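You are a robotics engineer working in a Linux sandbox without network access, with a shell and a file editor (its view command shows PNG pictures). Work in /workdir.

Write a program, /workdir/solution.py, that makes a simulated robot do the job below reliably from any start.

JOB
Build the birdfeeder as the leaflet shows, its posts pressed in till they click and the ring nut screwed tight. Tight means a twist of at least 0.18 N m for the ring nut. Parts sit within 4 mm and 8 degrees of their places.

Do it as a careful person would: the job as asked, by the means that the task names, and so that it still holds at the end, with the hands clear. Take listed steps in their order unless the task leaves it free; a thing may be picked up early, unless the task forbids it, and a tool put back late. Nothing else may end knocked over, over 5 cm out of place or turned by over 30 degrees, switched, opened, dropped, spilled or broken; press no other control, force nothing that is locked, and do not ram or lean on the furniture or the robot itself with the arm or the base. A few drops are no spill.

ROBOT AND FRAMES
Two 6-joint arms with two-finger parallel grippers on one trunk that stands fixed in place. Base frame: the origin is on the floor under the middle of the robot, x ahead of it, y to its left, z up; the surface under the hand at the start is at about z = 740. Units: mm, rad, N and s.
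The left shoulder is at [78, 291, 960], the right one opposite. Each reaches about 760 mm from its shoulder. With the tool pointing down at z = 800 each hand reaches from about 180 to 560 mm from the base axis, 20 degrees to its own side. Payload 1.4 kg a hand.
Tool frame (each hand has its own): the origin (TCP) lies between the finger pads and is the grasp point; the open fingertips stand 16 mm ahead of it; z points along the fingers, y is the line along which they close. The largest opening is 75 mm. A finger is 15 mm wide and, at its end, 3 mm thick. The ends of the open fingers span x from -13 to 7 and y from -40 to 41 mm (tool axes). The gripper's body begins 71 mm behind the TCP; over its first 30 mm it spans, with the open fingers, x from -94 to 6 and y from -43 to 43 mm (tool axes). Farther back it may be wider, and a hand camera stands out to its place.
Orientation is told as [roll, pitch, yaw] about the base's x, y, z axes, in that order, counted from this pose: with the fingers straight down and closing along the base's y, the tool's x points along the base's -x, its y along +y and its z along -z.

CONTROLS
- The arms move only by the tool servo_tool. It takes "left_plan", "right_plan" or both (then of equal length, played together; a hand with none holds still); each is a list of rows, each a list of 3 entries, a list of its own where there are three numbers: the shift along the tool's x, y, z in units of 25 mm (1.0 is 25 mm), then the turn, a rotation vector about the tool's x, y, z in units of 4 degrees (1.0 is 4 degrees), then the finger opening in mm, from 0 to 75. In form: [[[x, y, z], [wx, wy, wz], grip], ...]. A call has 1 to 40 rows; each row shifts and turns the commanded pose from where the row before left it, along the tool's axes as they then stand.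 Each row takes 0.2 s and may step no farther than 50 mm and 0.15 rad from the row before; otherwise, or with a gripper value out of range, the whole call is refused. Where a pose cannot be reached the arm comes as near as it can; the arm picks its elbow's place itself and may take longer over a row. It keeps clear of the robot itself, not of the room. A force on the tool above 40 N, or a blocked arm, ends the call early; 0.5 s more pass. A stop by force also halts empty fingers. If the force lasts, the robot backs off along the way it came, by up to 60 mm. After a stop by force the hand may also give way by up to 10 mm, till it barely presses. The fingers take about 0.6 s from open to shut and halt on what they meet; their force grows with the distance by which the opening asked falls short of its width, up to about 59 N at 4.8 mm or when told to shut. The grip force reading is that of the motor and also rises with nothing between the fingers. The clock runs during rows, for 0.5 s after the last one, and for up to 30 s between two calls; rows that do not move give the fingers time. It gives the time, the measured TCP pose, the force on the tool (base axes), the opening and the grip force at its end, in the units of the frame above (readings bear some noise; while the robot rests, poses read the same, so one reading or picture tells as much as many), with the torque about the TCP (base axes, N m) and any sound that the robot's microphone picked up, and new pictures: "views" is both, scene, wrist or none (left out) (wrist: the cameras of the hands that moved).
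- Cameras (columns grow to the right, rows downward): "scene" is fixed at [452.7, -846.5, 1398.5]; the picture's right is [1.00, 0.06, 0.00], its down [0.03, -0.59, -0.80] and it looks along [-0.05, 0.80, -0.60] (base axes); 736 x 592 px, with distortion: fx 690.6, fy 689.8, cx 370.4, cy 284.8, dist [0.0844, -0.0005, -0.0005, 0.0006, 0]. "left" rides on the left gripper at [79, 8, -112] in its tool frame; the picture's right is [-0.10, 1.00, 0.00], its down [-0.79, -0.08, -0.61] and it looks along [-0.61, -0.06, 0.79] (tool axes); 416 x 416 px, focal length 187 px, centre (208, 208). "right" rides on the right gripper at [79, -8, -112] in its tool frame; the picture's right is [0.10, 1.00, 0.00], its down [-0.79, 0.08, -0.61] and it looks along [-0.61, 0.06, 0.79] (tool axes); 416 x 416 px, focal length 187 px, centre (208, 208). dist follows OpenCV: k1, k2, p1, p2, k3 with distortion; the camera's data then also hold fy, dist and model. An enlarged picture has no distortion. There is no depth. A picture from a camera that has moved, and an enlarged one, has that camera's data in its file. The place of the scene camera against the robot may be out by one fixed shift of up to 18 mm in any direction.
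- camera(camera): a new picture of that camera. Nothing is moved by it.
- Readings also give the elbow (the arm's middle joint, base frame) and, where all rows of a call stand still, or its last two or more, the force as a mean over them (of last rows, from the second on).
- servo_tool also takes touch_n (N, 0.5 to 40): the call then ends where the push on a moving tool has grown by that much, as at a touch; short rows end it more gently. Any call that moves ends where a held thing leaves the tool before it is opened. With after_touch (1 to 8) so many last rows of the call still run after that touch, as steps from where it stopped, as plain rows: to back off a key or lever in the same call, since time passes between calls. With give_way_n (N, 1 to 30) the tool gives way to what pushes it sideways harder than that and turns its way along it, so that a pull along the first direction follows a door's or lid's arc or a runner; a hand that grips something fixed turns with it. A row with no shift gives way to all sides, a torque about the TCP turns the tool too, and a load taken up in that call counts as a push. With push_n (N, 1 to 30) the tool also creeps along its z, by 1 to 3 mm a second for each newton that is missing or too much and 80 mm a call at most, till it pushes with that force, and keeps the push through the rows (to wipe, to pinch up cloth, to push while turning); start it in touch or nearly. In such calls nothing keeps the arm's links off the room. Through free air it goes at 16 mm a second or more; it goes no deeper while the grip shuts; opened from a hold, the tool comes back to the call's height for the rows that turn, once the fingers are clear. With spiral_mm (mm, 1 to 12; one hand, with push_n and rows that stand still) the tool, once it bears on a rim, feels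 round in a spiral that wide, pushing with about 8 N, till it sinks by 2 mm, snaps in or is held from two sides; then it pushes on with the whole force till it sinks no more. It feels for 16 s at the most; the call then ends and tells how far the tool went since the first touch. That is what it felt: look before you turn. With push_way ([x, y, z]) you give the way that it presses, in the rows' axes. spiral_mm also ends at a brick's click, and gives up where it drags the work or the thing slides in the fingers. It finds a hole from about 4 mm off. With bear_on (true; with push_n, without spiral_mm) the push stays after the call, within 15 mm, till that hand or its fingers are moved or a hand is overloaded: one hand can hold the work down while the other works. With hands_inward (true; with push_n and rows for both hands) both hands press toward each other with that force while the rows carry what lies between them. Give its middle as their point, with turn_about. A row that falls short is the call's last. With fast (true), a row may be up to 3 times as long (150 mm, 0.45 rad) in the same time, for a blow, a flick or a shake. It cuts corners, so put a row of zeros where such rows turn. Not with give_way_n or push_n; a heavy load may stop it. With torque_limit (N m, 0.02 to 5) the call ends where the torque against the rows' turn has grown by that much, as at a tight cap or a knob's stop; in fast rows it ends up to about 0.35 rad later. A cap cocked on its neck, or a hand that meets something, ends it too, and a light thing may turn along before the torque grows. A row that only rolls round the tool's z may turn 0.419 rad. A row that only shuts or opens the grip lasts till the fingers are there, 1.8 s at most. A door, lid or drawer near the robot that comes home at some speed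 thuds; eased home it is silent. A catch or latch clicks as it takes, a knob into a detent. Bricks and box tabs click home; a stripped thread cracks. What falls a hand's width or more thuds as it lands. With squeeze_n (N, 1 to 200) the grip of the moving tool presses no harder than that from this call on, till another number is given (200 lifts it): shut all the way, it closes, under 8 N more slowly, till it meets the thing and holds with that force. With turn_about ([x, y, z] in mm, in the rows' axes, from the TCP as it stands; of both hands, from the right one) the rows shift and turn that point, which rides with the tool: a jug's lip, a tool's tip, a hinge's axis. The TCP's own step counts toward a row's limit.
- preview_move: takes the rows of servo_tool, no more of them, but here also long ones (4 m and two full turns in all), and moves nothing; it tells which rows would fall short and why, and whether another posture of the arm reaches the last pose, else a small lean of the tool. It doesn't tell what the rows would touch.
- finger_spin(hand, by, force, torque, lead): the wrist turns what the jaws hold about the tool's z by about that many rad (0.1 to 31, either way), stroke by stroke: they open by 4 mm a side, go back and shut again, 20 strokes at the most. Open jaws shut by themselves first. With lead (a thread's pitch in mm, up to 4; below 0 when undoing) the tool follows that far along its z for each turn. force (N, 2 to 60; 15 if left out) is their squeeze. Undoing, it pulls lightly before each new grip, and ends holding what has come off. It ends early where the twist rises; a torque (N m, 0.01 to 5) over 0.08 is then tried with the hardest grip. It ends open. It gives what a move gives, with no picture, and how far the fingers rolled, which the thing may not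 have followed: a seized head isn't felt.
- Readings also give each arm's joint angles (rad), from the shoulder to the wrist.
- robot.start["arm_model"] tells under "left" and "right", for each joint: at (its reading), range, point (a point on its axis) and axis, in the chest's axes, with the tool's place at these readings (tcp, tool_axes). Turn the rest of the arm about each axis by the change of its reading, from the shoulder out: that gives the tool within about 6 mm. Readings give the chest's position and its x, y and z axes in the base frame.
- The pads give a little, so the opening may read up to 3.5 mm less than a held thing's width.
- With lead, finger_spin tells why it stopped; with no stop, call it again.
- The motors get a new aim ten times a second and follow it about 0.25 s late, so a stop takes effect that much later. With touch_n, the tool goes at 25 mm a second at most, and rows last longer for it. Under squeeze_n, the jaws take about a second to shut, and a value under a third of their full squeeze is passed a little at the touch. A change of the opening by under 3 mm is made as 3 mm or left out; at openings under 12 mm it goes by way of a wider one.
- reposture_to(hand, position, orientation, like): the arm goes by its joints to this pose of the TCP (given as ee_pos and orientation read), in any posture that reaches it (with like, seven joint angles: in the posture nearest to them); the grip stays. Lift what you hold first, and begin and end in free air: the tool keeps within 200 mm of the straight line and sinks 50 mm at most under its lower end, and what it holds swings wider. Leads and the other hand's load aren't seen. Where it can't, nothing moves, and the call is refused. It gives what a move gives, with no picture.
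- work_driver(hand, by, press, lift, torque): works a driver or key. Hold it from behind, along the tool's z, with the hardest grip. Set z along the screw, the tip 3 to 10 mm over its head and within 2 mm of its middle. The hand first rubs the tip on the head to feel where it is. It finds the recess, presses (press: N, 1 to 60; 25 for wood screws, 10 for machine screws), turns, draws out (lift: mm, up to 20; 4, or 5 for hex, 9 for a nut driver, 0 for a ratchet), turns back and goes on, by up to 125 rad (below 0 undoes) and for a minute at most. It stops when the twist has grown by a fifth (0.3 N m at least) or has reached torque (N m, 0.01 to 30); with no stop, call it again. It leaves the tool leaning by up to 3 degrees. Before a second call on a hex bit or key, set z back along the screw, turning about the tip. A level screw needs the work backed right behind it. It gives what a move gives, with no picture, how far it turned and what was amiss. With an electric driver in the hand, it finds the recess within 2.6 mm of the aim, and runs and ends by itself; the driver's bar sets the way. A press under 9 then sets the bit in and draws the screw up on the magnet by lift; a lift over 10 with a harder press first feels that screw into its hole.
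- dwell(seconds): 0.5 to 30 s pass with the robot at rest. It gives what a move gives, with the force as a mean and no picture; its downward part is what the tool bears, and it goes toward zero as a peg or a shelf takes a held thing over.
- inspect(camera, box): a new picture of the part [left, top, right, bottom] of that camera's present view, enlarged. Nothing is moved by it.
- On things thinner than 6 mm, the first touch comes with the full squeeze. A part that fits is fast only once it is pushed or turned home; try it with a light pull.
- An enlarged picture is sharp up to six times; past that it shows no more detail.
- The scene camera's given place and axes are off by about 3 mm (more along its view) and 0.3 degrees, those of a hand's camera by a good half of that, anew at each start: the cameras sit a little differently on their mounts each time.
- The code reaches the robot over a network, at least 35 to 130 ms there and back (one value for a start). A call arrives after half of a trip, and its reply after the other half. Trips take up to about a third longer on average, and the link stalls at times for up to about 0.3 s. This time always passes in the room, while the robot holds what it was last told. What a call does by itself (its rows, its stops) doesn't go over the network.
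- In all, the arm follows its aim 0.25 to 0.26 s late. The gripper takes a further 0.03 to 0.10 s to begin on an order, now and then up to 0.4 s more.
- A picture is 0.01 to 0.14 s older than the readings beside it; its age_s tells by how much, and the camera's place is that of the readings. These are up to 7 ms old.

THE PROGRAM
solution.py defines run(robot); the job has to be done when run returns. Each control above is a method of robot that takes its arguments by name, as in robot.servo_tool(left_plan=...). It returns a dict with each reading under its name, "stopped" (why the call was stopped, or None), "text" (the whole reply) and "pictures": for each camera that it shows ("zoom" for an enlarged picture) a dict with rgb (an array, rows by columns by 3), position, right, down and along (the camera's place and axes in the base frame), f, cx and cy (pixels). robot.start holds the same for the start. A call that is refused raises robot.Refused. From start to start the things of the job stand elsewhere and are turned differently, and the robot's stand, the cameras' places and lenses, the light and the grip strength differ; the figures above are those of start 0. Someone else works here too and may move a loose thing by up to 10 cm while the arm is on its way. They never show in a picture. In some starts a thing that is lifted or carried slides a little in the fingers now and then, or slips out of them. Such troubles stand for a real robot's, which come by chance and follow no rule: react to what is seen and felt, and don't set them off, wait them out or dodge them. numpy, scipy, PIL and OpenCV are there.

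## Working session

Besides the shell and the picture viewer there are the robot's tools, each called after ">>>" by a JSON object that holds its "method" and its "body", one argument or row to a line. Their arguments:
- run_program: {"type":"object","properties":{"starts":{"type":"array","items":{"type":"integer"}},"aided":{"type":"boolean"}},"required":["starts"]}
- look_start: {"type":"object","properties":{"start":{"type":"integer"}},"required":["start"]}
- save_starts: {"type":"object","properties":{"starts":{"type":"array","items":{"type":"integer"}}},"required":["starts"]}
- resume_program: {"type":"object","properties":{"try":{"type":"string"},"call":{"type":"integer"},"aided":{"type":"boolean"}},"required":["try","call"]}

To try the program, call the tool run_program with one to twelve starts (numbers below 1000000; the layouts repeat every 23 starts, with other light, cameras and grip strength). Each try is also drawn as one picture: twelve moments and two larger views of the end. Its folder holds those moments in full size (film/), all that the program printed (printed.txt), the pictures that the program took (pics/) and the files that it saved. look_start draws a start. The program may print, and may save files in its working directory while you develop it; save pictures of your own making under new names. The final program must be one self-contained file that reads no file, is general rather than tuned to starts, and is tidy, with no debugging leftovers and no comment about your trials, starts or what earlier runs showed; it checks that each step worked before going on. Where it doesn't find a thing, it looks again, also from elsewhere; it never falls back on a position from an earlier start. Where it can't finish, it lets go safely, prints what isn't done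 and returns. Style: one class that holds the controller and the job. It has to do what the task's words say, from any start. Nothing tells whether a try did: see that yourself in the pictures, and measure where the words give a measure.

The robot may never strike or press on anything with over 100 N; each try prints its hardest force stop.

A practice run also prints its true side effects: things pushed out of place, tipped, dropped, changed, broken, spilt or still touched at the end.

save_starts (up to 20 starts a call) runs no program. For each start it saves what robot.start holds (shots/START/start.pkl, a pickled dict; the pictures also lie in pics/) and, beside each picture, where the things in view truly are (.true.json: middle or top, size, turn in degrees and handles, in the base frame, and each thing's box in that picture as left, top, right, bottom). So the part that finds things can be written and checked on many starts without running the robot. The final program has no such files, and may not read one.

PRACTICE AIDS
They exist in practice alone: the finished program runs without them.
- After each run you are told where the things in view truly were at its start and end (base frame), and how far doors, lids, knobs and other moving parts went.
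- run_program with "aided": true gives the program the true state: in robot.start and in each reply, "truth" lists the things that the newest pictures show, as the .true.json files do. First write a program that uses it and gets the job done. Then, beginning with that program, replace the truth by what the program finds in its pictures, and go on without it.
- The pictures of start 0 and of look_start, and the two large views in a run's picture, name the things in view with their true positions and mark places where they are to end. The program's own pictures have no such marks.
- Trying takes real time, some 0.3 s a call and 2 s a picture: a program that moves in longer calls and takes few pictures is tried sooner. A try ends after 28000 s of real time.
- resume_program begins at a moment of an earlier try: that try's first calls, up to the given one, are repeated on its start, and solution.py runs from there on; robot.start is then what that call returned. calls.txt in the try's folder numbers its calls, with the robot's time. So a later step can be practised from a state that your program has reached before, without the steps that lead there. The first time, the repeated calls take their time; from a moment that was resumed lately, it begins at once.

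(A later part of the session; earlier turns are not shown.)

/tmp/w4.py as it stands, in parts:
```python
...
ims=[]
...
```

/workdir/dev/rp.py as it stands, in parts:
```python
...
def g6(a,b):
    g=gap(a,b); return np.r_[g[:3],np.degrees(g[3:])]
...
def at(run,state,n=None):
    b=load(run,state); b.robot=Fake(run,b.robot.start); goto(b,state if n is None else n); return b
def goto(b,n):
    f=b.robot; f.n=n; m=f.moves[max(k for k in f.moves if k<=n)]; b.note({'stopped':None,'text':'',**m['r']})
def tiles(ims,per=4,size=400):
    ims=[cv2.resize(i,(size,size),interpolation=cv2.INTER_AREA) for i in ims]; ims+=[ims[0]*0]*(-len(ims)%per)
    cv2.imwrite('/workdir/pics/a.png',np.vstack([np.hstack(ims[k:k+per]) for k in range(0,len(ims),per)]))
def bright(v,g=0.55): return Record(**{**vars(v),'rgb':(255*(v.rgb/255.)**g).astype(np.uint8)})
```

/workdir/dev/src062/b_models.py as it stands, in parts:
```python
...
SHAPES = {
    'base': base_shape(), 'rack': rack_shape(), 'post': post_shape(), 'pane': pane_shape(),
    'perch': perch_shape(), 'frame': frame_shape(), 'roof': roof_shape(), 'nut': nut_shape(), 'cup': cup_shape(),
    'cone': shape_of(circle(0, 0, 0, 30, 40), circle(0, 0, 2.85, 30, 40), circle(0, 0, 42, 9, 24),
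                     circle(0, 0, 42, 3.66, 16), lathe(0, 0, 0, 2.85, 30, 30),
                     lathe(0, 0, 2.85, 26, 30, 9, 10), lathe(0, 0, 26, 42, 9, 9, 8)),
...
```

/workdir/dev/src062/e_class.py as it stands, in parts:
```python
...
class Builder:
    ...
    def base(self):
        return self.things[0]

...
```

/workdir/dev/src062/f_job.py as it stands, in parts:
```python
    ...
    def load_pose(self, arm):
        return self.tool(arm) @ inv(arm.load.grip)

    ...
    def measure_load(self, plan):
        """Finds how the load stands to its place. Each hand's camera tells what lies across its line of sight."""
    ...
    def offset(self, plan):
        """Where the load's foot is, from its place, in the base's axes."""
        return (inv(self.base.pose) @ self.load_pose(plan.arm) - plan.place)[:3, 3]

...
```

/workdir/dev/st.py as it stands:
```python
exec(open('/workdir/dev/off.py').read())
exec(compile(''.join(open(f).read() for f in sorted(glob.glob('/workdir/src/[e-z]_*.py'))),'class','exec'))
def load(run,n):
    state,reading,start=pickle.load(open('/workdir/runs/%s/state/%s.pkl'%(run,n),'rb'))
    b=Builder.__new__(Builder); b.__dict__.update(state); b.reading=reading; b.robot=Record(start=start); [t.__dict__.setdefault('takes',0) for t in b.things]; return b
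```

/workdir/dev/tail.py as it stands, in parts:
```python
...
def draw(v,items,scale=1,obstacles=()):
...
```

```bash
cd /workdir; awk '/install post/{f=1} f' runs/062_start15/log.txt | grep "RAISED\|reply\|redirect\|plan \|eye\|TROUBLE" | cut -c1-230 | sed -n 12,50p; cat > /tmp/t8.py <<'E'
exec(open('/workdir/dev/rp.py').read())
b=at('062_start15',177); p=b.task; ims=[]
print(p.grip[:3,3],g6(inv(p.grip),inv(p.thing.grip)))
for n in (185,201,224):
    goto(b,n-1); b.measure_load(p); o,best,base,placing,own,side=b.DBG
    print(n,b.offset(p),[round(x.quality,2) for x in best.DBG],[g6(inv(p.grip),x.pose) for x in best.DBG],best.discord,base.quality,placing.quality)
    for v in own,side: ims.append(draw(bright(v,.7),[(SHAPES['post'],b.load_pose(p.arm)),(SHAPES['base'],b.base.pose)],3,[]))
tiles(ims[:4],2,800)
E
python3 /tmp/t8.py
```

```text
[165 270s 387w] TROUBLE the base was not where it had been []
[167 275s 396w] redirect   post
[172 289s 422w]   eye [-232.18  -66.14  118.5 ] -17/49/0
[257 378s 651w] enter RAISED the post does not go in
[257 378s 651w] install RAISED the post does not go in
[259 378s 653w] TROUBLE the post does not go in []
[262 382s 661w] redirect   post
[267 394s 681w]   eye [-183.94 -207.9   157.72] 48/50/0
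[290 451s 882w]    reply {'left hand out of reach, approached as far as the arm can': 'row 1 (row 1: joint 4 at its end (1 is at the shoulder); short by 6.0 mm and 0.052 rad)'} []
[291 460s 884w]    reply {'left hand out of reach, approached as far as the arm can': 'row 1 (row 1: joint 4 at its end (1 is at the shoulder); short by 10.0 mm and 0.105 rad)'} []
[291 460s 884w] enter RAISED the left hand met something
[291 460s 884w] install RAISED the left hand met something
[293 460s 885w] TROUBLE the left hand met something []
[296 464s 892w] redirect   post
[296 464s 893w] redirect  
[298 469s 903w]    reply {'left hand out of reach, approached as far as the arm can': 'row 2 (row 2: joint 4 at its end (1 is at the shoulder); short by 12.0 mm and 0.087 rad)'} []
[298 470s 903w] line_up RAISED the left arm was stopped on its way
[298 470s 903w] line_up RAISED the left arm was stopped on its way
[298 470s 903w] install RAISED the left arm was stopped on its way
[300 470s 905w] TROUBLE the left arm was stopped on its way []
[302 474s 912w] redirect  
[304 479s 920w]    reply {'left hand out of reach, approached as far as the arm can': 'row 2 (row 2: joint 4 at its end (1 is at the shoulder); short by 8.0 mm and 0.052 rad)'} []
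[304 480s 920w] line_up RAISED the left arm was stopped on its way
[304 480s 920w] line_up RAISED the left arm was stopped on its way
[304 480s 920w] install RAISED the left arm was stopped on its way
[306 480s 922w] TROUBLE the left arm was stopped on its way []
[308 484s 930w] redirect  
[310 489s 938w]    reply {'left hand out of reach, approached as far as the arm can': 'row 2 (row 2: joint 4 at its end (1 is at the shoulder); short by 11.0 mm and 0.087 rad)'} []
[310 490s 938w] line_up RAISED the left arm was stopped on its way
[310 490s 938w] line_up RAISED the left arm was stopped on its way
[310 490s 938w] install RAISED the left arm was stopped on its way
[312 490s 940w] TROUBLE the left arm was stopped on its way []
[314 494s 949w] redirect  
[316 499s 956w]    reply {'left hand out of reach, approached as far as the arm can': 'row 2 (row 2: joint 4 at its end (1 is at the shoulder); short by 13.0 mm and 0.087 rad)'} []
[316 500s 956w] line_up RAISED the left arm was stopped on its way
[316 500s 956w] line_up RAISED the left arm was stopped on its way
[316 500s 956w] install RAISED the left arm was stopped on its way
[318 500s 958w] TROUBLE the left arm was stopped on its way []
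[318 500s 958w] redirect  
[ -1.76   6.56 141.61] [-2.   -0.58 -1.14  0.13 -0.04 -0.11]
185 [-0.67 -0.1  15.34] [np.float64(0.76), np.float64(0.83)] [array([-2.18, -0.56, -0.97,  0.11, -0.31, -0.13]), array([-0.93,  0.45, -0.84,  0.17,  0.  ,  0.05])] 2.6903828316542153 0.96 0.9567198177676538
201 [ 0.84 -0.28 15.12] [np.float64(0.75), np.float64(0.82)] [array([ 0.72, -1.19, -4.15,  0.19,  1.59, -0.38]), array([ 1.77,  0.61, -5.48, -0.43,  2.38, -0.29])] 2.74704230276419 0.96 0.9425837320574163
224 [-0.04  0.3  14.69] [np.float64(0.69), np.float64(0.78)] [array([  9.2 ,  -1.81, -18.85,   0.03,   9.2 ,  -0.67]), array([  7.68,  -0.37, -16.  ,  -1.07,   7.84,  -0.67])] 4.994938139794995 0.9609375 0.9312039312039312
```

View /workdir/pics/a.png

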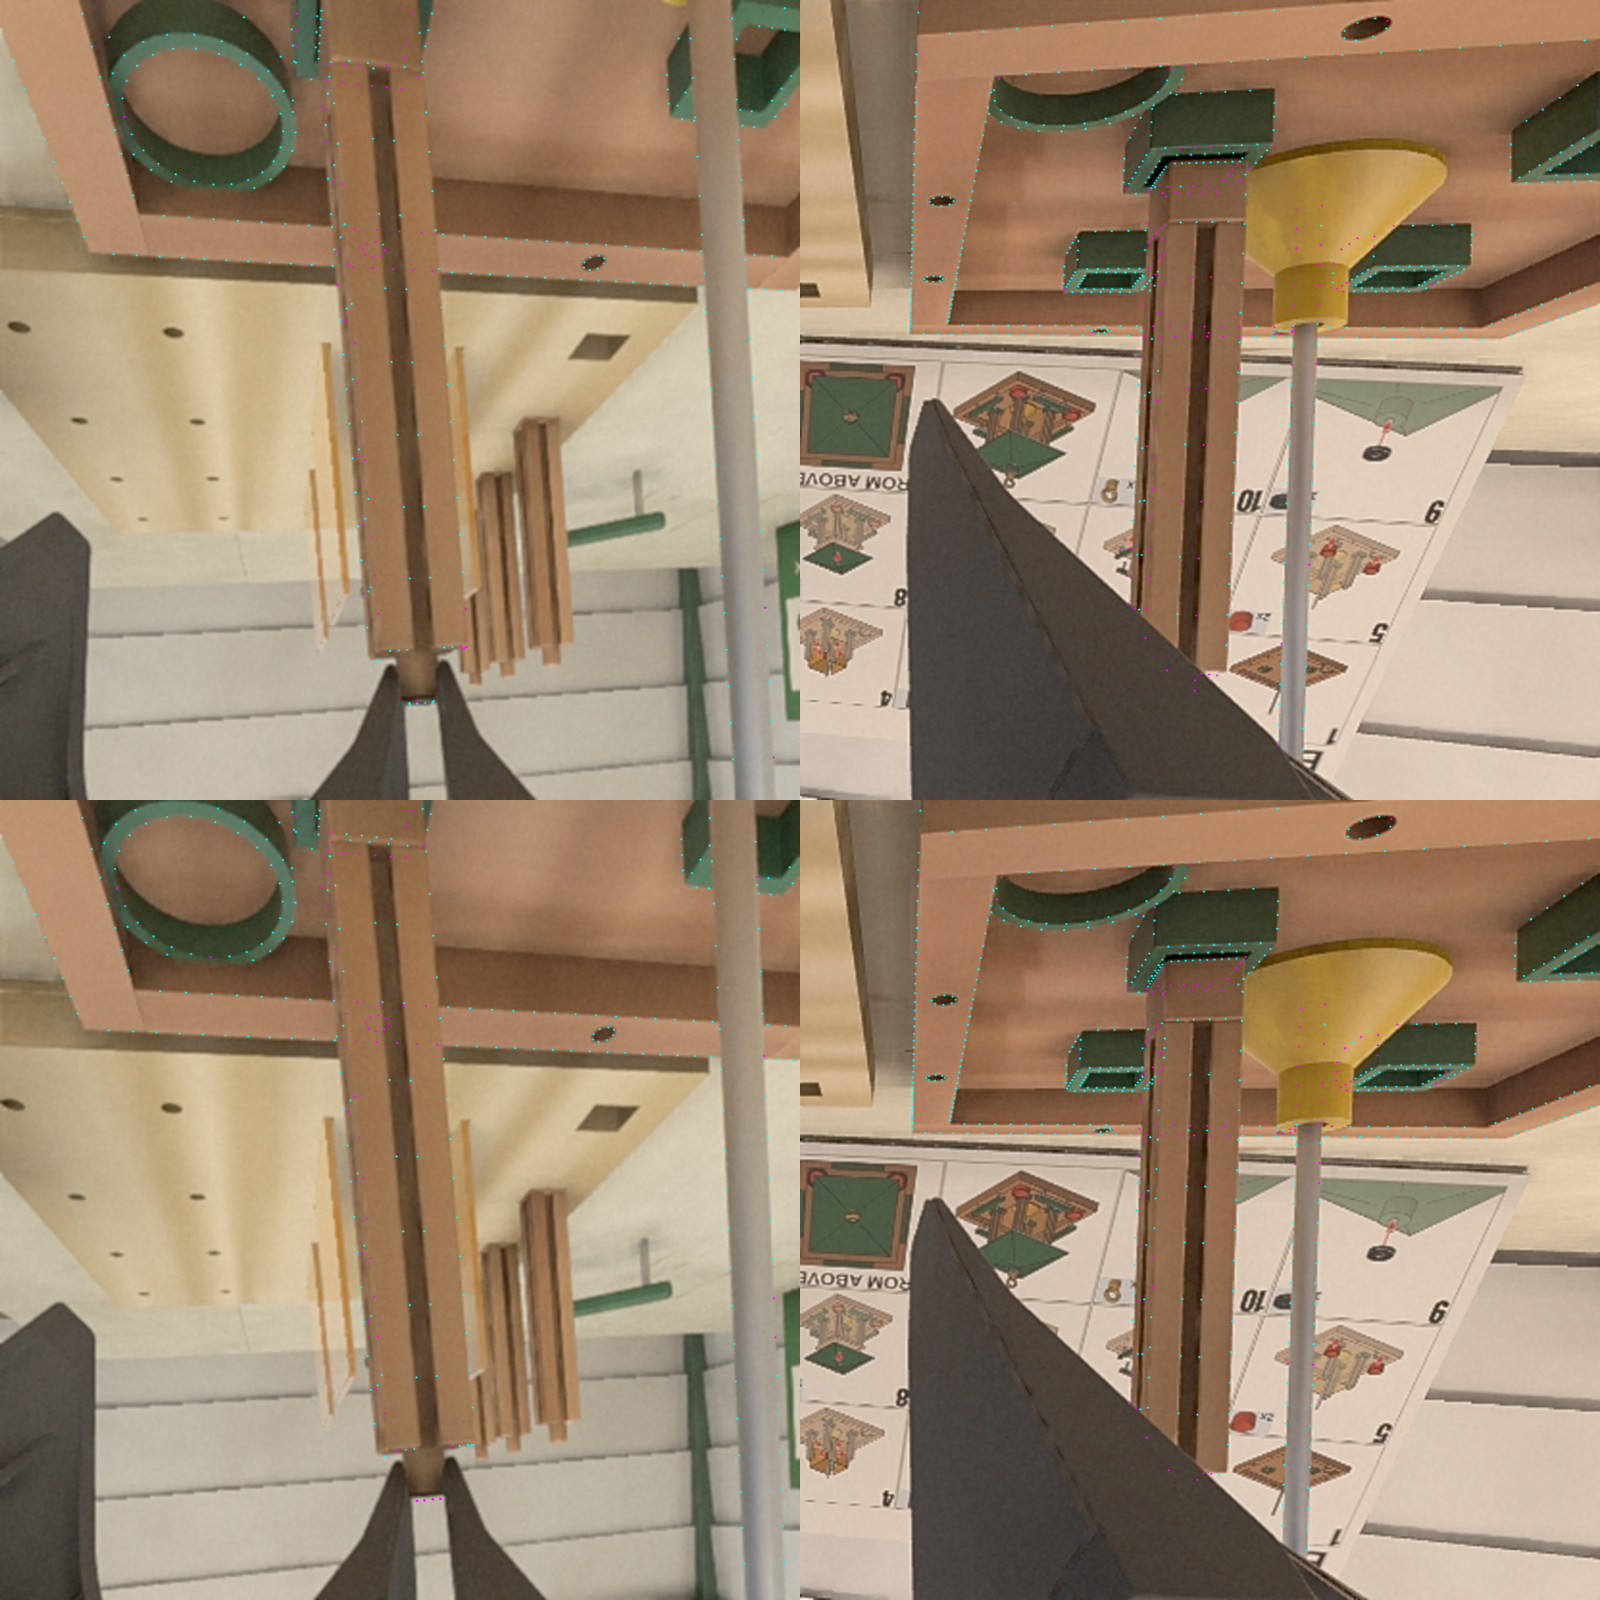

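```bash
cd /workdir; ls; wc -l src/*.py; cat build.sh; ls runs | tail -15
```

```text
__pycache__
build.sh
dev
feas.sh
idst.py
mm.py
mont.py
mv.py
pics
resume.txt
runs
sc.py
shots
sl.sh
sm.py
solution.py
src
start0
sv.py
top.sh
   197 src/a_geom.py
   276 src/b_models.py
   330 src/c_vision.py
   224 src/d_plan.py
   447 src/e_class.py
   441 src/f_job.py
    84 src/g_nut.py
   173 src/h_main.py
  2172 total
#!/bin/bash
# build.sh [experiment]  -> solution.py
cd /workdir
if [ -z "$1" ]; then cat src/[a-z]_*.py > solution.py; else cat src/[a-z]_*.py dev/tail.py dev/x_$1.py > solution.py; fi
python3 -m py_compile solution.py && wc -l solution.py
059_start27
060_start27
061_start27
062_start12
062_start13
062_start14
062_start15
062_start16
062_start17
062_start18
062_start19
062_start20
062_start21
062_start22
062_start35
```

```bash
cd /workdir; cat src/h_main.py
```

```text
    # ------------------------------------------------------------ the whole job

    def places(self, kind):
        """For each seat for this kind of part that is still empty, the poses in which a part fits it."""
        taken = [thing.pose[:2, 3] for thing in self.all_of(kind) if thing.holder is self.base]
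        return [seat @ KINDS[kind].turns for seat in seats(kind)
                if all(norm((self.base.pose @ seat)[:2, 3] - spot) > 10 for spot in taken)]

    def detour(self, thing, places, least=-np.inf):
        """The best way to bring a thing to where it can be taken on to the places with more than the least merit."""
        relays = []
        for arm in self.arms:
            spots, onward = self.stopovers(thing, places, arm)
            relays.append(self.plan([thing], spots[onward > least], bonus=onward[onward > least], arms=[arm]))
        return max(relays, key=lambda plan: plan.value)

    def eased(self, plan):
        """The plan or, if it would stretch the arm out, a detour after which the part can be gripped better."""
        thing, elbow = plan.thing, joints_for(plan.arm.model, self.base.pose @ plan.place @ plan.grip)[2]
        if elbow < 0.68 and thing.holder is None and thing.takes < 2:
            detour = self.detour(thing, plan.place @ KINDS[thing.kind].turns, plan.value + 4)
            return detour if detour.thing else plan
        return plan

    def choose(self, kind):
        """What to do next with a part of this kind. The far and the awkward seats are filled first, and a part
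        is kept back for a seat that it can only be taken to once the other parts are out of the way.
        A part that has fallen over goes first, while there is a choice of seats."""
        loose, places = [thing for thing in self.all_of(kind) if thing.holder is not self.base], self.places(kind)
        urgent = [thing for thing in loose if fallen(thing)]
        askew = [thing for thing in loose if self.on_feeder(thing)]
        plans = [self.plan(askew or ([] if urgent else loose), turns, kind) for turns in places]
        kept = [self.plan(loose, turns, kind, without=loose).thing
                for turns, plan in zip(places, plans) if not plan.thing and not urgent + askew]
        free = [thing for thing in loose if not any(thing is other for other in kept)]
        for options in [self.plan(free, turns, kind) for turns in places if len(free) < len(loose)], plans:
            if any(plan.thing for plan in options):
                return self.eased(min((plan for plan in options if plan.thing),
                                      key=lambda plan: plan.value - 0.05 * (self.base.pose @ plan.place)[0, 3]))
        for thing in askew or urgent or [thing for thing in loose if thing.holder is None]:
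            detour = self.detour(thing, np.vstack(places))
            if detour.thing:
                return detour
        for thing in loose:
            thing.lost = thing.holder is None
        raise RuntimeError('the %s cannot be brought to its place' % kind)

    def redirect(self, plan, places, kind=None, bonus=0):
        """Sends the load to the best of the places, now that it is known how it lies in the fingers."""
        value, release = place_merits(plan.arm.model, plan.thing.grip[None], np.array([plan.width]),
                                      self.base.pose @ places, self.obstacles(), kind)
        value = value[0] + bonus + self.whim(len(places))
        if np.isfinite(value).any():
            plan.place, plan.release, plan.relay = places[value.argmax()], release[0, value.argmax()], kind is None
        return np.isfinite(value).any()

    def replan(self, plan):
        """Chooses anew where the load is to go: to a seat or, if that keeps failing, to where it can be taken afresh."""
        kind, places = plan.thing.kind, np.vstack(self.places(plan.thing.kind))
        if (self.failures < 4 or kind == 'pane') and self.redirect(plan, places, kind):
            return
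        if kind != 'pane':
            spots, onward = self.stopovers(plan.thing, places, plan.arm)
            self.redirect(plan, spots, bonus=onward)

    def put_in(self, plan):
        """Brings the load into its seat; a cup needs no pushing. What slips out over its seat may fall into it."""
        kind = plan.thing.kind
        try:
            self.line_up(plan)
            self.enter(plan)
            if kind != 'cup':
                self.lower(plan)
        except RuntimeError:
            if self.holding(plan) or norm(self.offset(plan)[:2]) > 40:
                raise
        clicked = kind == 'post' and self.holding(plan) and any(self.press(plan) for _ in range(3))
        self.let_go(plan)
        if not clicked:
            self.confirm(plan)

    def install(self, kind):
        """Takes a part of this kind and brings it to its seat, or to where it can be taken better."""
        if not self.places(kind):
            return
        if self.failures:
            self.find_base(self.free_arm(self.base.pose[:3, 3]))
        if any(arm.load for arm in self.arms):
            self.replan(self.task)
        else:
            lost = [thing for thing in self.things if thing.lost]
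            if not self.search(['base', 'rack', kind], lost[0].pose[:2, 3] if lost else (400, 0)):
                raise RuntimeError('a %s cannot be found' % kind)
            self.task = self.choose(kind)
            self.take(self.task)
        (self.put_in if not self.task.relay else self.hand_over if fallen(self.task.thing) else self.set_down)(self.task)

    def fill(self, kind):
        """Fills all the seats for this kind of part."""
        for _ in range(2 * len(seats(kind)) + 5):
            if not self.places(kind):
                return
            self.persist(self.install, kind)
        raise GivenUp()

    def fasten(self):
        """Screws the nut tight. After setbacks, first makes sure of the feeder and that the nut is still on it."""
        if self.failures:
            self.find_base(self.free_arm(self.base.pose[:3, 3]))
        if self.failures > 1 and self.all_of('nut'):
            self.strayed(self.all_of('nut')[0])
        self.fill('nut')
        self.screw(self.all_of('nut')[0])

    def withdraw(self):
        """Lays down what a hand still holds, if need be right below it, and brings both hands clear."""
        plan = self.task
        if any(arm.load for arm in self.arms):
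            if self.failures < 3 and self.redirect(plan, self.free_spots(plan.thing)):
                self.park(self.other(plan.arm))
                self.set_down(plan)
            else:
                self.reach(plan.arm, rested(plan.thing.kind, self.load_pose(plan.arm)) @ plan.thing.grip, 6, touch_n=10)
                plan.place, plan.relay = inv(self.base.pose) @ self.load_pose(plan.arm), True
                self.let_go(plan)
        for arm in self.arms:
            self.park(arm)

    def recover(self):
        """Brings the hands into free air after a step has failed, and notes a load that is gone."""
        for arm in self.arms:
            thing = arm.load
            if thing and not self.holding(self.task):
                thing.pose, thing.lost = rested(thing.kind, self.load_pose(arm)), True
                thing.grip = arm.load = None
            elif thing and norm((thing.grip - self.task.grip)[:3, 3]) > 12:
                thing.grip = self.task.grip
            if not arm.load and arm.opening < 1 < self.width(arm):
                self.set_fingers(arm, opening_for(self.width(arm)))
            rise = arm.free_height - self.tool(arm)[2, 3]
            if rise > 10:
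                self.reach(arm, shift(z=rise) @ self.tool(arm), 10, touch_n=20)

    def persist(self, step, *arguments):
        """Tries a step till it works, and gives up after several setbacks."""
        for self.failures in range(7):
            try:
                return step(*arguments)
            except (RuntimeError, ValueError, IndexError, cv2.error, self.robot.Refused) as trouble:
                print('Setback: %s.' % trouble)
                self.recover()
        raise GivenUp()

    def build(self):
        try:
            self.persist(self.survey)
            for kind in KINDS:
                self.fill(kind)
            self.persist(self.fasten)
        except GivenUp:
            self.flaws += ['%d of the parts "%s" not put in' % (len(self.places(kind)), kind)
                           for kind in KINDS if self.places(kind)] if self.all_of('base') else ['nothing is built']
            self.flaws.append('the ring nut is not screwed tight')
        try:
            self.persist(self.withdraw)
        except GivenUp:
            self.flaws.append('the hands are not drawn back')
        print('Not done: %s.' % '; '.join(self.flaws) if self.flaws else 'The birdfeeder is built.')


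def run(robot):
    Builder(robot).build()
```

```bash
cd /workdir; cat src/f_job.py
```

```text
    # ------------------------------------------------------------ measuring parts

    def measure(self, arm, thing):
        """Finds anew, from close by, where a thing is that is to be taken. If it is gone from there, looks for it."""
        body, middle = thing.holder or thing, SHAPES[thing.kind].middle
        shape, parts = self.whole(body)
        view = self.look_at(arm, body.kind, [body.pose], 10)
        view = shadowless(view) if thing.kind == 'nut' else view
        aloft = self.on_feeder(thing) or raised(body.kind, body.pose)
        tilt = 5 if aloft else {'nut': 10, 'rack': 1}.get(body.kind, 2)
        found = locate([view], shape, body.pose if aloft else rested(body.kind, body.pose), (8, 8, 3, tilt, tilt, 6),
                       self.screens(*parts), carry(inv(body.pose) @ thing.pose, middle), 12)
        if thing.kind == 'nut' and not aloft:
            found = fit([view], shape, rested('nut', found.pose), (3, 3, 0.3, 0.3, 0.3, 3), self.screens(thing), 6)
        if found.quality > 0.55 and found.count > 25:
            self.move(body, found.pose)
            if body is not thing:
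                body, found = thing, locate([view], SHAPES[thing.kind], thing.pose, (0.5, 0.5, 0.5, 2, 2, 1),
                                            self.screens(thing), np.zeros(3), 1)
        if found.quality < 0.5 and found.seen > 40:
            if thing.grip is None and not self.on_feeder(thing):
                self.refind(body, arm)
            raise RuntimeError('the %s was not where it had been' % body.kind)

    def fit_feeder(self, view, spread, anchor, slide):
        """Fits the base, with the posts that are fast in it, to a view; slide is how many mm to search.
        For a load that goes on above the roof, it is the end of the rod that counts."""
        shape, parts = self.firm()
        loads = [(SHAPES[arm.load.kind], self.load_pose(arm)) for arm in self.arms if arm.load]
        found = locate([view], shape, self.base.pose, spread, self.screens(*parts) + loads, anchor, slide)
        if loads and shape.low[2] > RIM and slide < 10:
            end = fit([view], ROD_END, found.pose, (0.4, 0.4, 0.1, 0.1, 0.1, 0.1), self.screens(self.base) + loads, 0, anchor)
            found.pose = end.pose if end.quality > 0.55 and end.count > 12 else found.pose
        return found

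    def base_seen(self, arm, point):
        """Where this arm's camera has the base, with most care for a point in the base's frame."""
        points = np.array([(125 * i, 125 * j, 10) for i, j in CORNERS] + [point + (0, 0, 20)])
        found = self.fit_feeder(self.look(arm, carry(self.base.pose, points)), (10, 10, 4, 1.3, 1.3, 3), point, 18)
        if found.quality < 0.6 or found.count < 50:
            raise RuntimeError('the base was not where it had been')
        return found.pose

    def load_pose(self, arm):
        return self.tool(arm) @ inv(arm.load.grip)

    def close_up(self, arm, plan):
        """A picture of the load and of the guide below it."""
        points = np.vstack([carry(self.load_pose(plan.arm), np.vstack(hulls(SHAPES[plan.thing.kind]))),
                            carry(self.base.pose, plan.mouth - (0, 0, 20))])
        if plan.thing.kind == 'roof':
            points = np.vstack([points, carry(self.base.pose, [(90 * i, 90 * j, 0) for i, j in CORNERS])])
        return self.look(arm, padded(points, 12))

    def fit_load(self, plan, view, start, spread, usual, reaches=NEAR):
        """Fits the load's pose in the tool's frame to a view. Where the quality falls short of the usual one,
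        the load may have slid or swung between the fingers."""
        back, shape = inv(self.tool(plan.arm)), SHAPES[plan.thing.kind]
        view = Record(**{**vars(view), 'camera': back @ view.camera, 'balls': placed_balls(back, view.balls)})
        screens, anchor = [(other, back @ where) for other, where in self.standing()], plan.grip[:3, 3]
        best = first = fit([view], shape, start, spread, screens, 0, anchor, reaches)
        for k in range(90):
            slide, swing, enough = (2.3 * k ** 0.5, 0.1, usual - 0.07) if k < 50 else (k % 7, 0.7, min(usual - 0.07, 0.62))
            if first.seen < 25 or best.quality > enough:
                break
            slid = (shift(slide * cos(2.4 * k), 0, slide * sin(2.4 * k)) @ about(1, swing * sin(1.7 * k)) @ start
                    @ about(2, radians(3 * spread[3]) * sin(2.9 * k)))
            best = max(best, fit([view], shape, slid, spread, screens, 6, anchor, FAR), key=worth)
        best = best if worth(best) > 1.15 * worth(first) else first
        return best if best.quality > 0.5 and best.count > 15 else fit([], shape, start, spread, anchor=anchor)

    def squared(self, plan, load):
        """A pose of the load in the tool's frame, without what the flat pads don't allow. A round part may roll."""
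        anchor = shift(*plan.grip[:3, 3])
        planned = inv(plan.grip) @ anchor
        step = gap(planned, load @ anchor)
        roll = about(2, step[3:] @ load[:3, 2] * (KINDS[plan.thing.kind].play > 1))
        return nudged(planned, step * (1, 0, 1, 0, 1, 0), planned[:3, 3]) @ inv(anchor) @ roll

    def note_grip(self, plan, grip):
        """Notes how the load is held. A round part needn't be turned back for having rolled."""
        if len(KINDS[plan.thing.kind].turns) == len(ROUND):
            plan.place = plan.place @ about(2, yaw_of(plan.thing.grip @ inv(grip)))
        plan.thing.grip = grip

    def side_view(self, plan):
        """The other hand's picture of the load, placed by the feeder in it, and the fit that places it."""
        view = self.close_up(self.other(plan.arm), plan)
        view.camera = self.base.pose @ plan.eye
        found = self.fit_feeder(view, (1.5, 1.5, 1, 0.15, 0.15, 0.5), plan.mouth, 4)
        if found.quality < 0.5:
            found = self.fit_feeder(view, (5, 5, 3, 1, 1, 2), plan.mouth, 12)
        if found.quality < 0.45:
            raise RuntimeError('the feeder is not where it had been')
        plan.eye = inv(found.pose) @ view.camera
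        view.camera = self.base.pose @ plan.eye
        return view, found

    def measure_load(self, plan):
        """Finds how the load stands to its place. Each hand's camera tells what lies across its line of sight."""
        arm, thing, play = plan.arm, plan.thing, KINDS[plan.thing.kind].play
        own, tool, start = self.close_up(arm, plan), self.tool(arm), self.squared(plan, inv(thing.grip))
        base = self.fit_feeder(own, (2.5, 2.5, 2, 0.2, 0.2, 0.5), plan.mouth, 5)
        if base.quality < 0.45 or base.count < 20 or thing.kind == 'roof':
            if base.seen > 80 and thing.kind != 'roof':
                raise RuntimeError('the feeder is not where it had been')
            base = fit([], SHAPES['base'], self.base.pose, (6, 6, 4, 0.5, 0.5, 0.5), anchor=plan.mouth)
        self.move(self.base, base.pose)
        spread, loose = (2.5, 0.3, 2.5, play, 2, play), (5, 5, 5, 1 + play, 3, 1 + play)
        held = self.fit_load(plan, own, start, spread, plan.usual[0], CLOSE if plan.gauged else NEAR)
        if plan.eye is None:
            if not plan.gauged or norm(gap(start, held.pose)[:3]) > 4:
                self.note_grip(plan, inv(held.pose))
            plan.usual[0] = max(held.quality, 0.7)
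            return
        side, placing = self.side_view(plan)
        seen = self.fit_load(plan, side, start if plan.gauged else self.squared(plan, held.pose), loose, plan.usual[1])
        if not seen.count and (not held.count or not base.count):
            raise RuntimeError('the %s cannot be seen in the hand' % thing.kind)
        foot = (tool @ held.pose)[:3, 3]
        bias = np.diag(np.r_[[0.3] * 3, radians([play] * 3)] ** 2)
        of_base, of_eye = doubt_at(base, foot), doubt_at(placing, foot) + depth_doubt(side, foot, 3) + bias

        def joint(near, far):
            of_load, miss = doubt_at(near, foot, tool) + depth_doubt(own, foot, 1.5), gap(tool @ near.pose, tool @ far.pose)
            pull = np.linalg.solve(of_base + of_load + of_eye + doubt_at(far, foot, tool), miss) * bool(far.count)
            return Record(base=nudged(base.pose, -of_base @ pull, foot), load=nudged(tool @ near.pose, of_load @ pull, foot),
                          value=1.3 * worth(near) / (worth(held) + 1) + worth(far) / (worth(seen) + 1) - pull @ miss / 30,
                          discord=pull @ miss, qualities=[max(near.quality, 0.7), max(far.quality, 0.7)],DBG=(near,far))

        options = [joint(held, seen)]
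        if options[0].discord > 8:
            ray = unit(held.pose[:3, 3] - arm.mount[:3, 3])
            options += [joint(self.fit_load(plan, own, self.squared(plan, pose), spread, 0, CLOSE), seen)
                        for pose in (start, seen.pose, inv(tool) @ options[0].load)]
            options += [joint(held, self.fit_load(plan, side, shift(*ray * depth) @ held.pose, loose, 0, CLOSE))
                        for depth in range(-6, 7, 2)]
        best = max(options, key=lambda option: option.value)
        self.DBG=(options,best,base,placing,own,side)
        self.move(self.base, best.base)
        self.note_grip(plan, inv(best.load) @ tool)
        plan.gauged, plan.usual = True, best.qualities
        if norm((thing.grip - plan.grip)[:3, 3]) > 20:
            raise RuntimeError('the %s cannot be seen in the hand' % thing.kind)

    def lookouts(self, plan, height):
        """Poses of the other hand from which it sees the load from the side at this height, the best first."""
        arm, eye, kind = plan.arm, self.other(plan.arm), KINDS[plan.thing.kind]
        shape, where = SHAPES[plan.thing.kind], self.base.pose @ shift(z=height) @ plan.place
        tools = np.array([self.goal(plan, height) for height in (height, plan.release, kind.clear + 25)])
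        if merit(arm.model, tools[:1], plan.width, self.obstacles())[0] == -np.inf:
            return []
        balls = arm_balls(arm.model, joints_for(arm.model, tools), hand_balls(arm.side, plan.width))
        own = unit(where[:3, 3] - (tools[0] @ arm.mount)[:3, 3])
        gazes = self.gazes(eye, where[:3, 3], (260, 310, 370, 440), range(-10, 80, 12), (-0.6, 0, 0.6), alone=True)
        steepness = 0.3 if plan.mouth[2] < POST_TOP else 0
        values, lens, others = np.zeros(len(gazes)), self.lens(eye), np.vstack(balls)
        for k, tool in enumerate(gazes):
            mine = arm_balls(eye.model, joints_for(eye.model, tool), hand_balls(eye.side, 75))
            room = (cdist(mine[:, :3], others[:, :3]) - mine[:, 3:] - others[:, 3]).min()
            view = Record(**{**vars(lens), 'camera': tool @ eye.mount}, balls=balls[0], rgb=np.zeros((PICTURE, PICTURE)))
            ray = where[:3, 3] - view.camera[:3, 3]
            angle = norm(np.cross(unit(ray), own))
            if room > 25 and unit(ray)[2] < -steepness and angle > 0.4:
                seen = len(samples(view, shape, where, self.standing())[0])
                values[k] = min(room / 25 - 1, 1) * (seen > 20) * seen * angle * np.sqrt(np.hypot(*ray[:2])) / norm(ray)
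        return gazes[np.argsort(-values)[:np.count_nonzero(values)]]

    def watch(self, plan, gazes):
        """Brings the other hand to the first of the poses from which it can make out the base."""
        eye = self.other(plan.arm)
        for tool in self.random.permutation(gazes[:20])[:3] if self.failures else gazes[:12:4]:
            try:
                self.travel(eye, tool)
                plan.eye = inv(self.base_seen(eye, plan.mouth)) @ self.lens(eye).camera
                return
            except RuntimeError:
                continue
        if len(gazes) and self.failures < 3:
            raise RuntimeError('the %s cannot be watched' % plan.thing.kind)
        self.park(eye)

    # ------------------------------------------------------------ taking and placing

    def plan(self, things, places, kind=None, bonus=0, without=(), arms=None):
        """The best way to take one of the things and to bring it to one of the places in the base's frame."""
        best = Record(value=-np.inf, thing=None)
        for thing, arm in product(things, arms or self.arms):
            obstacles, ways = self.obstacles(None, thing, *without), ways_to_take(thing.kind, thing.pose, not kind)
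            taking = pick_merits(arm.model, ways, thing.kind, thing.pose,
                                 obstacles if thing.grip is None else self.obstacles(arm, thing))
            good = np.flatnonzero(taking > -np.inf)
            if len(good) and len(places):
                placing, release = place_merits(arm.model, ways.grips[good], ways.widths[good],
                                                self.base.pose @ places, obstacles, kind)
                value = taking[good, None] + placing + bonus + self.whim((len(good), 1))
                i, j = np.unravel_index(value.argmax(), value.shape)
                if value[i, j] > best.value:
                    best = Record(value=value[i, j], thing=thing, arm=arm, pick=ways.picks[good[i]], place=places[j],
                                  grip=ways.grips[good[i]], width=ways.widths[good[i]], release=release[i, j],
                                  relay=kind is None)
        return best

    def whim(self, size):
        """Chance values that grow with the setbacks, so that a way that failed isn't chosen again and again."""
        return 0.7 * self.failures * self.random.normal(size=size)

    def free_spots(self, thing, aloft=False):
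        """Poses in the base's frame where the thing could lie as it lay, or be held upright in the air."""
        shape, rest = SHAPES[thing.kind], np.eye(4)
        if not aloft:
            rest = rested(thing.kind, thing.pose if thing.pose[2, 2] < 0.7 else rest)
        rest = shift(*-carry(rest, shape.middle) * (1, 1, aloft)) @ rest
        heights, ideal = ((150, 210), (340, 60)) if aloft else ((10,), (380, 250))
        spots = np.array(list(product(range(260, 561, 50), range(-520, 521, 65), TABLE + np.array(heights))))
        room = np.min([distance(other, carry(inv(where), spots)) for other, where in self.standing(thing)], 0)
        spots = spots[room > norm(carry(rest, np.vstack(hulls(shape)))[:, :2], axis=1).max() + 32]
        spots = spots[np.argsort(norm(np.abs(spots[:, :2]) - ideal, axis=1))[:16]] * (1, 1, aloft)
        return (inv(self.base.pose) @ shift(*spots.T)[:, None] @ yaws(360, 30) @ rest).reshape(-1, 4, 4)

    def stopovers(self, thing, places, carrier):
        """Poses to which an arm may bring the thing so that it can be taken on to one of the places, and how well.
        A perch that has fallen over is passed to the other hand in the air."""
        aloft, obstacles = fallen(thing), self.obstacles(None, thing)
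        spots = self.free_spots(thing, aloft)
        ways, onward = ways_to_take(thing.kind, self.base.pose @ spots[0]), np.full(len(spots), -np.inf)
        for arm in [self.other(carrier)] if aloft else self.arms:
            placing = place_merits(arm.model, ways.grips, ways.widths, self.base.pose @ places, obstacles,
                                   thing.kind)[0].max(1) - ways.costs
            good = np.argsort(-placing)[:min(np.isfinite(placing).sum(), 40)]
            taking = place_merits(arm.model, ways.picks[good], ways.widths[good] + 5, self.base.pose @ spots, obstacles)[0]
            onward = np.maximum(onward, (taking + placing[good, None]).max(0, initial=-np.inf))
        good = np.argsort(-onward)[:min(np.isfinite(onward).sum(), 150 if aloft else 40)]
        return spots[good], onward[good]

    def approach(self, plan):
        """Brings the open fingers round the thing. Returns the pose that they were meant to reach."""
        arm, thing = plan.arm, plan.thing
        arm.opening = opening_for(plan.width)
        above = headroom(thing.kind, thing.pose, thing.pose @ plan.pick)
        self.travel(arm, shift(z=max(above + 15, HOVER)) @ thing.pose @ plan.pick)
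        for attempt in range(5):
            self.measure(arm, thing)
            tool = thing.pose @ plan.pick
            if attempt and norm((tool - self.tool(arm))[:2, 3]) < 1.5 + 0.5 * attempt:
                break
            if not attempt:
                self.reach(arm, shift(z=above + 9) @ tool, 12)
            self.step(arm, shift(z=above) @ tool, 12 if attempt else 0, 0.9)
        if above > 16:
            self.step(arm, shift(z=8) @ tool)
        tips = carry(tool, [(7, 0, 16), (-6, 0, 16)])[:, 2].min()
        if tips < TABLE + 3:
            self.step(arm, shift(z=TABLE - 1 - tips) @ tool)
        for _ in range(3):
            if (self.tool(arm) - tool)[2, 3] > 1.2:
                self.step(arm, tool)
        return tool

    def grasp(self, plan):
        arm, thing = plan.arm, plan.thing
        tool = self.approach(plan)
        self.set_fingers(arm, 0, 12 if thing.kind == 'cup' else 200)
        self.play(arm, [arm.aim] * 2)
        if not self.holding(plan):
            thing.lost = thing.holder is None and thing.grip is None and not self.on_feeder(thing)
            raise RuntimeError('the %s was not gripped well' % thing.kind)
        thing.grip = plan.grip @ shift(*(inv(tool) @ self.tool(arm))[:3, 3] * (1, 0, 1))
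        self.task, arm.load, self.other(arm).load, thing.holder = plan, thing, None, None
        thing.takes += 1

    def take(self, plan):
        arm = plan.arm
        self.park(self.other(arm))
        self.grasp(plan)
        above = shift(z=HOVER + KINDS[plan.thing.kind].clear * self.on_feeder(plan.thing)) @ self.tool(arm)
        if self.glide(arm, shift(z=18) @ arm.aim, 6) or self.reach(arm, above) or not self.holding(plan):
            raise RuntimeError('the %s did not come up with the hand' % plan.thing.kind)

    def hand_over(self, plan):
        """Holds the load out, and takes it with the other hand."""
        giver, taker, thing = plan.arm, self.other(plan.arm), plan.thing
        self.park(taker)
        self.travel(giver, self.goal(plan, 0))
        thing.pose = self.load_pose(giver)
        onward = self.plan([thing], np.vstack(self.places(thing.kind)), thing.kind, arms=[taker])
        if not onward.thing:
            raise RuntimeError('the other hand cannot take the %s' % thing.kind)
        self.grasp(onward)
        self.set_fingers(giver, plan.width + 12)
        self.reach(giver, self.tool(giver) @ shift(z=-60), 10)

    def holding(self, plan):
        return max(plan.width - 4.5, 1) < self.width(plan.arm) < plan.width + 3

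    def goal(self, plan, height):
        """The tool's pose with the load so high above its place."""
        return self.base.pose @ shift(z=height) @ plan.place @ plan.thing.grip

    def offset(self, plan):
        """Where the load's foot is, from its place, in the base's axes."""
        return (inv(self.base.pose) @ self.load_pose(plan.arm) - plan.place)[:3, 3]

    def line_up(self, plan):
        """Brings the load over its guide, and the other hand to where it sees both from the side."""
        arm, kind = plan.arm, KINDS[plan.thing.kind]
        plan.mouth = carry(plan.place, (0, 0, SHAPES[plan.thing.kind].low[2] + kind.mouth))
        plan.eye, plan.gauged, plan.usual, plan.clicks = None, False, [0.95, 0.95], self.clicks
        self.park(self.other(arm))
        for height in (kind.mouth + 5, kind.clear + 50, kind.clear + 110):
            gazes = self.lookouts(plan, height)
            if len(gazes):
                break
        self.travel(arm, self.goal(plan, max(height * bool(len(gazes)), kind.clear + 20)))
        if not self.holding(plan):
            raise RuntimeError('the %s has left the hand' % plan.thing.kind)
        if plan.thing.kind != 'roof':
            self.move(self.base, self.base_seen(arm, plan.mouth))
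        self.watch(plan, gazes)
        self.measure_load(plan)
        joints = joints_for(arm.model, self.goal(plan, plan.release))
        if clearance(arm_balls(arm.model, joints[None], hand_balls(arm.side, plan.width)), self.obstacles()) < -4:
            raise RuntimeError('the %s has swung in the hand' % plan.thing.kind)
        if height > kind.clear + 20:
            plan.eye = None
        arm.free_height = self.goal(plan, kind.clear + 20)[2, 3]
        self.step(arm, self.goal(plan, kind.mouth + 9))
        self.measure_load(plan)

    def enter(self, plan):
        """Brings the load into the mouth of its guide."""
        arm, mouth, inside = plan.arm, KINDS[plan.thing.kind].mouth, KINDS[plan.thing.kind].inside
        self.step(arm, self.goal(plan, mouth + 2.5))
        for attempt in range(24):
            if not self.holding(plan):
                break
            self.measure_load(plan)
            if norm(self.offset(plan)[:2]) < 0.8 + 0.1 * attempt:
                aim = arm.aim
                self.glide(arm, shift(z=inside - 2.5 - self.offset(plan)[2]) @ aim, 5, touch_n=8)
                if self.offset(plan)[2] < inside:
                    return
                self.play(arm, [shift(z=height) @ aim for height in (12, 12, 6, 0)])
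            else:
                self.step(arm, self.goal(plan, mouth + 2.5), 12, 0.8)
        raise RuntimeError('the %s does not go in' % plan.thing.kind)

    def lower(self, plan):
        """Slides the load down its guide, to where it is let go, and rocks it where it catches.
        The roof is always rocked, so that its boss drops into the frame."""
        arm, kind = plan.arm, plan.thing.kind
        lag = joints_for(arm.plain, arm.aim) - joints_for(arm.model, self.goal(plan, self.offset(plan)[2]))

        def aims(height, sway, turn):
            loads = np.array([shift(sway * sin(a), sway * sin(2 * a), height) @ plan.place @ about(2, turn * sin(a))
                              for a in np.linspace(0, 2 * pi, 13)])
            return links(arm.plain, joints_for(arm.model, self.base.pose @ loads @ plan.thing.grip) + lag)[3]

        def home():
            slack = 5 if kind == 'post' or attempt > 3 else 2
            return self.clicks > plan.clicks or self.offset(plan)[2] < plan.release + slack

        for attempt in range(6):
            self.glide(arm, aims(plan.release - 2 - 1.5 * attempt, 0, 0)[0], 6, touch_n=12)
            if kind == 'roof' or not home():
                self.play(arm, aims(self.offset(plan)[2] - 3, 0 if home() else 2 + attempt / 2,
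                                    radians(KINDS[kind].play + 1)))
            if not self.holding(plan):
                break
            if home():
                return
        raise RuntimeError('the %s does not slide home' % kind)

    def press(self, plan):
        """Presses the load down till there has been a further click, and keeps the soft wrist from swerving."""
        arm, start = plan.arm, plan.arm.aim
        for _ in range(9):
            step = winding(arm.model, self.joints(arm), self.load_pose(arm)[:3, 3], (0, 0, -4))
            step += self.lack(arm, self.goal(plan, self.offset(plan)[2])) * (0, 0, 0, 0.7, 0.7, 0.7)
            if self.clicks > plan.clicks or self.creep(arm, step):
                break
        self.glide(arm, start, 5)
        return self.clicks > plan.clicks

    def let_go(self, plan):
        arm, thing, kind = plan.arm, plan.thing, KINDS[plan.thing.kind]
        away = self.goal(plan, HOVER if plan.relay else kind.clear + 20)
        self.set_fingers(arm, max(plan.width + 7, 40 if plan.relay else kind.berth))
        self.play(arm, [arm.aim] * 2)
        arm.load, thing.grip, thing.pose = None, None, self.base.pose @ plan.place
        thing.holder = None if plan.relay else self.base
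        self.reach(arm, away, 12)

    def glances(self, plan, shape):
        """Pictures of a part in its seat: from where the hands are, then from elsewhere."""
        thing, corners = plan.thing, np.vstack(hulls(shape))
        yield self.look(plan.arm, padded(carry(thing.pose, corners), 14))
        if plan.eye is not None:
            view = self.look(self.other(plan.arm), padded(carry(thing.pose, corners), 14))
            yield Record(**{**vars(view), 'camera': self.base.pose @ plan.eye})
        for arm in plan.arm, self.other(plan.arm):
            self.park(self.other(arm))
            if self.face(arm, carry(thing.pose, (0, 0, shape.high[2] + 8)), (240, 290, 340), 10):
                if thing.kind != 'roof':
                    self.move(self.base, self.base_seen(arm, plan.place[:3, 3]))
                yield self.look(arm, padded(carry(thing.pose, corners), 14))

    def confirm(self, plan):
        """Makes sure that a part that was let go sits in its place. If it sits askew, or is a post
        that hasn't clicked, it is noted as loose, to be taken again."""
        thing, sights = plan.thing, []
        shape = BARREL if thing.kind == 'nut' else SHAPES[thing.kind]
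        for view in self.glances(plan, shape):
            tight, wide = (locate([view], shape, thing.pose, spread, self.standing(thing), shape.middle, slide)
                           for spread, slide in (((2, 2, 2, 1, 1, 1), 3), ((8, 8, 8, 8, 8, 8), 15)))
            found = wide if worth(wide) > 1.3 * worth(tight) else tight
            found.home = (thing.kind != 'post' and norm(found.pivot - carry(thing.pose, shape.middle)) < 6
                          and norm(gap(thing.pose, found.pose)[3:]) < radians(3.5))
            if found.quality > 0.6 and found.count >= 15:
                if found.home and found.quality > 0.73:
                    return
                sights.append(found)
        best = max(sights, key=lambda sight: sight.quality, default=None)
        if not best and self.strayed(thing):
            raise RuntimeError('the %s did not stay in its place' % thing.kind)
        if best and not best.home and thing.takes < 5 and not KINDS[thing.kind].drop:
            thing.pose, thing.holder = best.pose, None
            if self.plan([thing], plan.place @ KINDS[thing.kind].turns, thing.kind).thing:
                raise RuntimeError('the %s does not sit well' % thing.kind)
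            thing.pose, thing.holder = self.base.pose @ plan.place, self.base
        if not best or not best.home:
            self.flaws.append('a %s may not sit well in its place' % thing.kind)

    def set_down(self, plan):
        """Lays the load on the table."""
        self.travel(plan.arm, self.goal(plan, HOVER))
        self.reach(plan.arm, self.goal(plan, 14), 12)
        self.step(plan.arm, self.goal(plan, 6))
        self.step(plan.arm, self.goal(plan, 0))
        self.let_go(plan)
```

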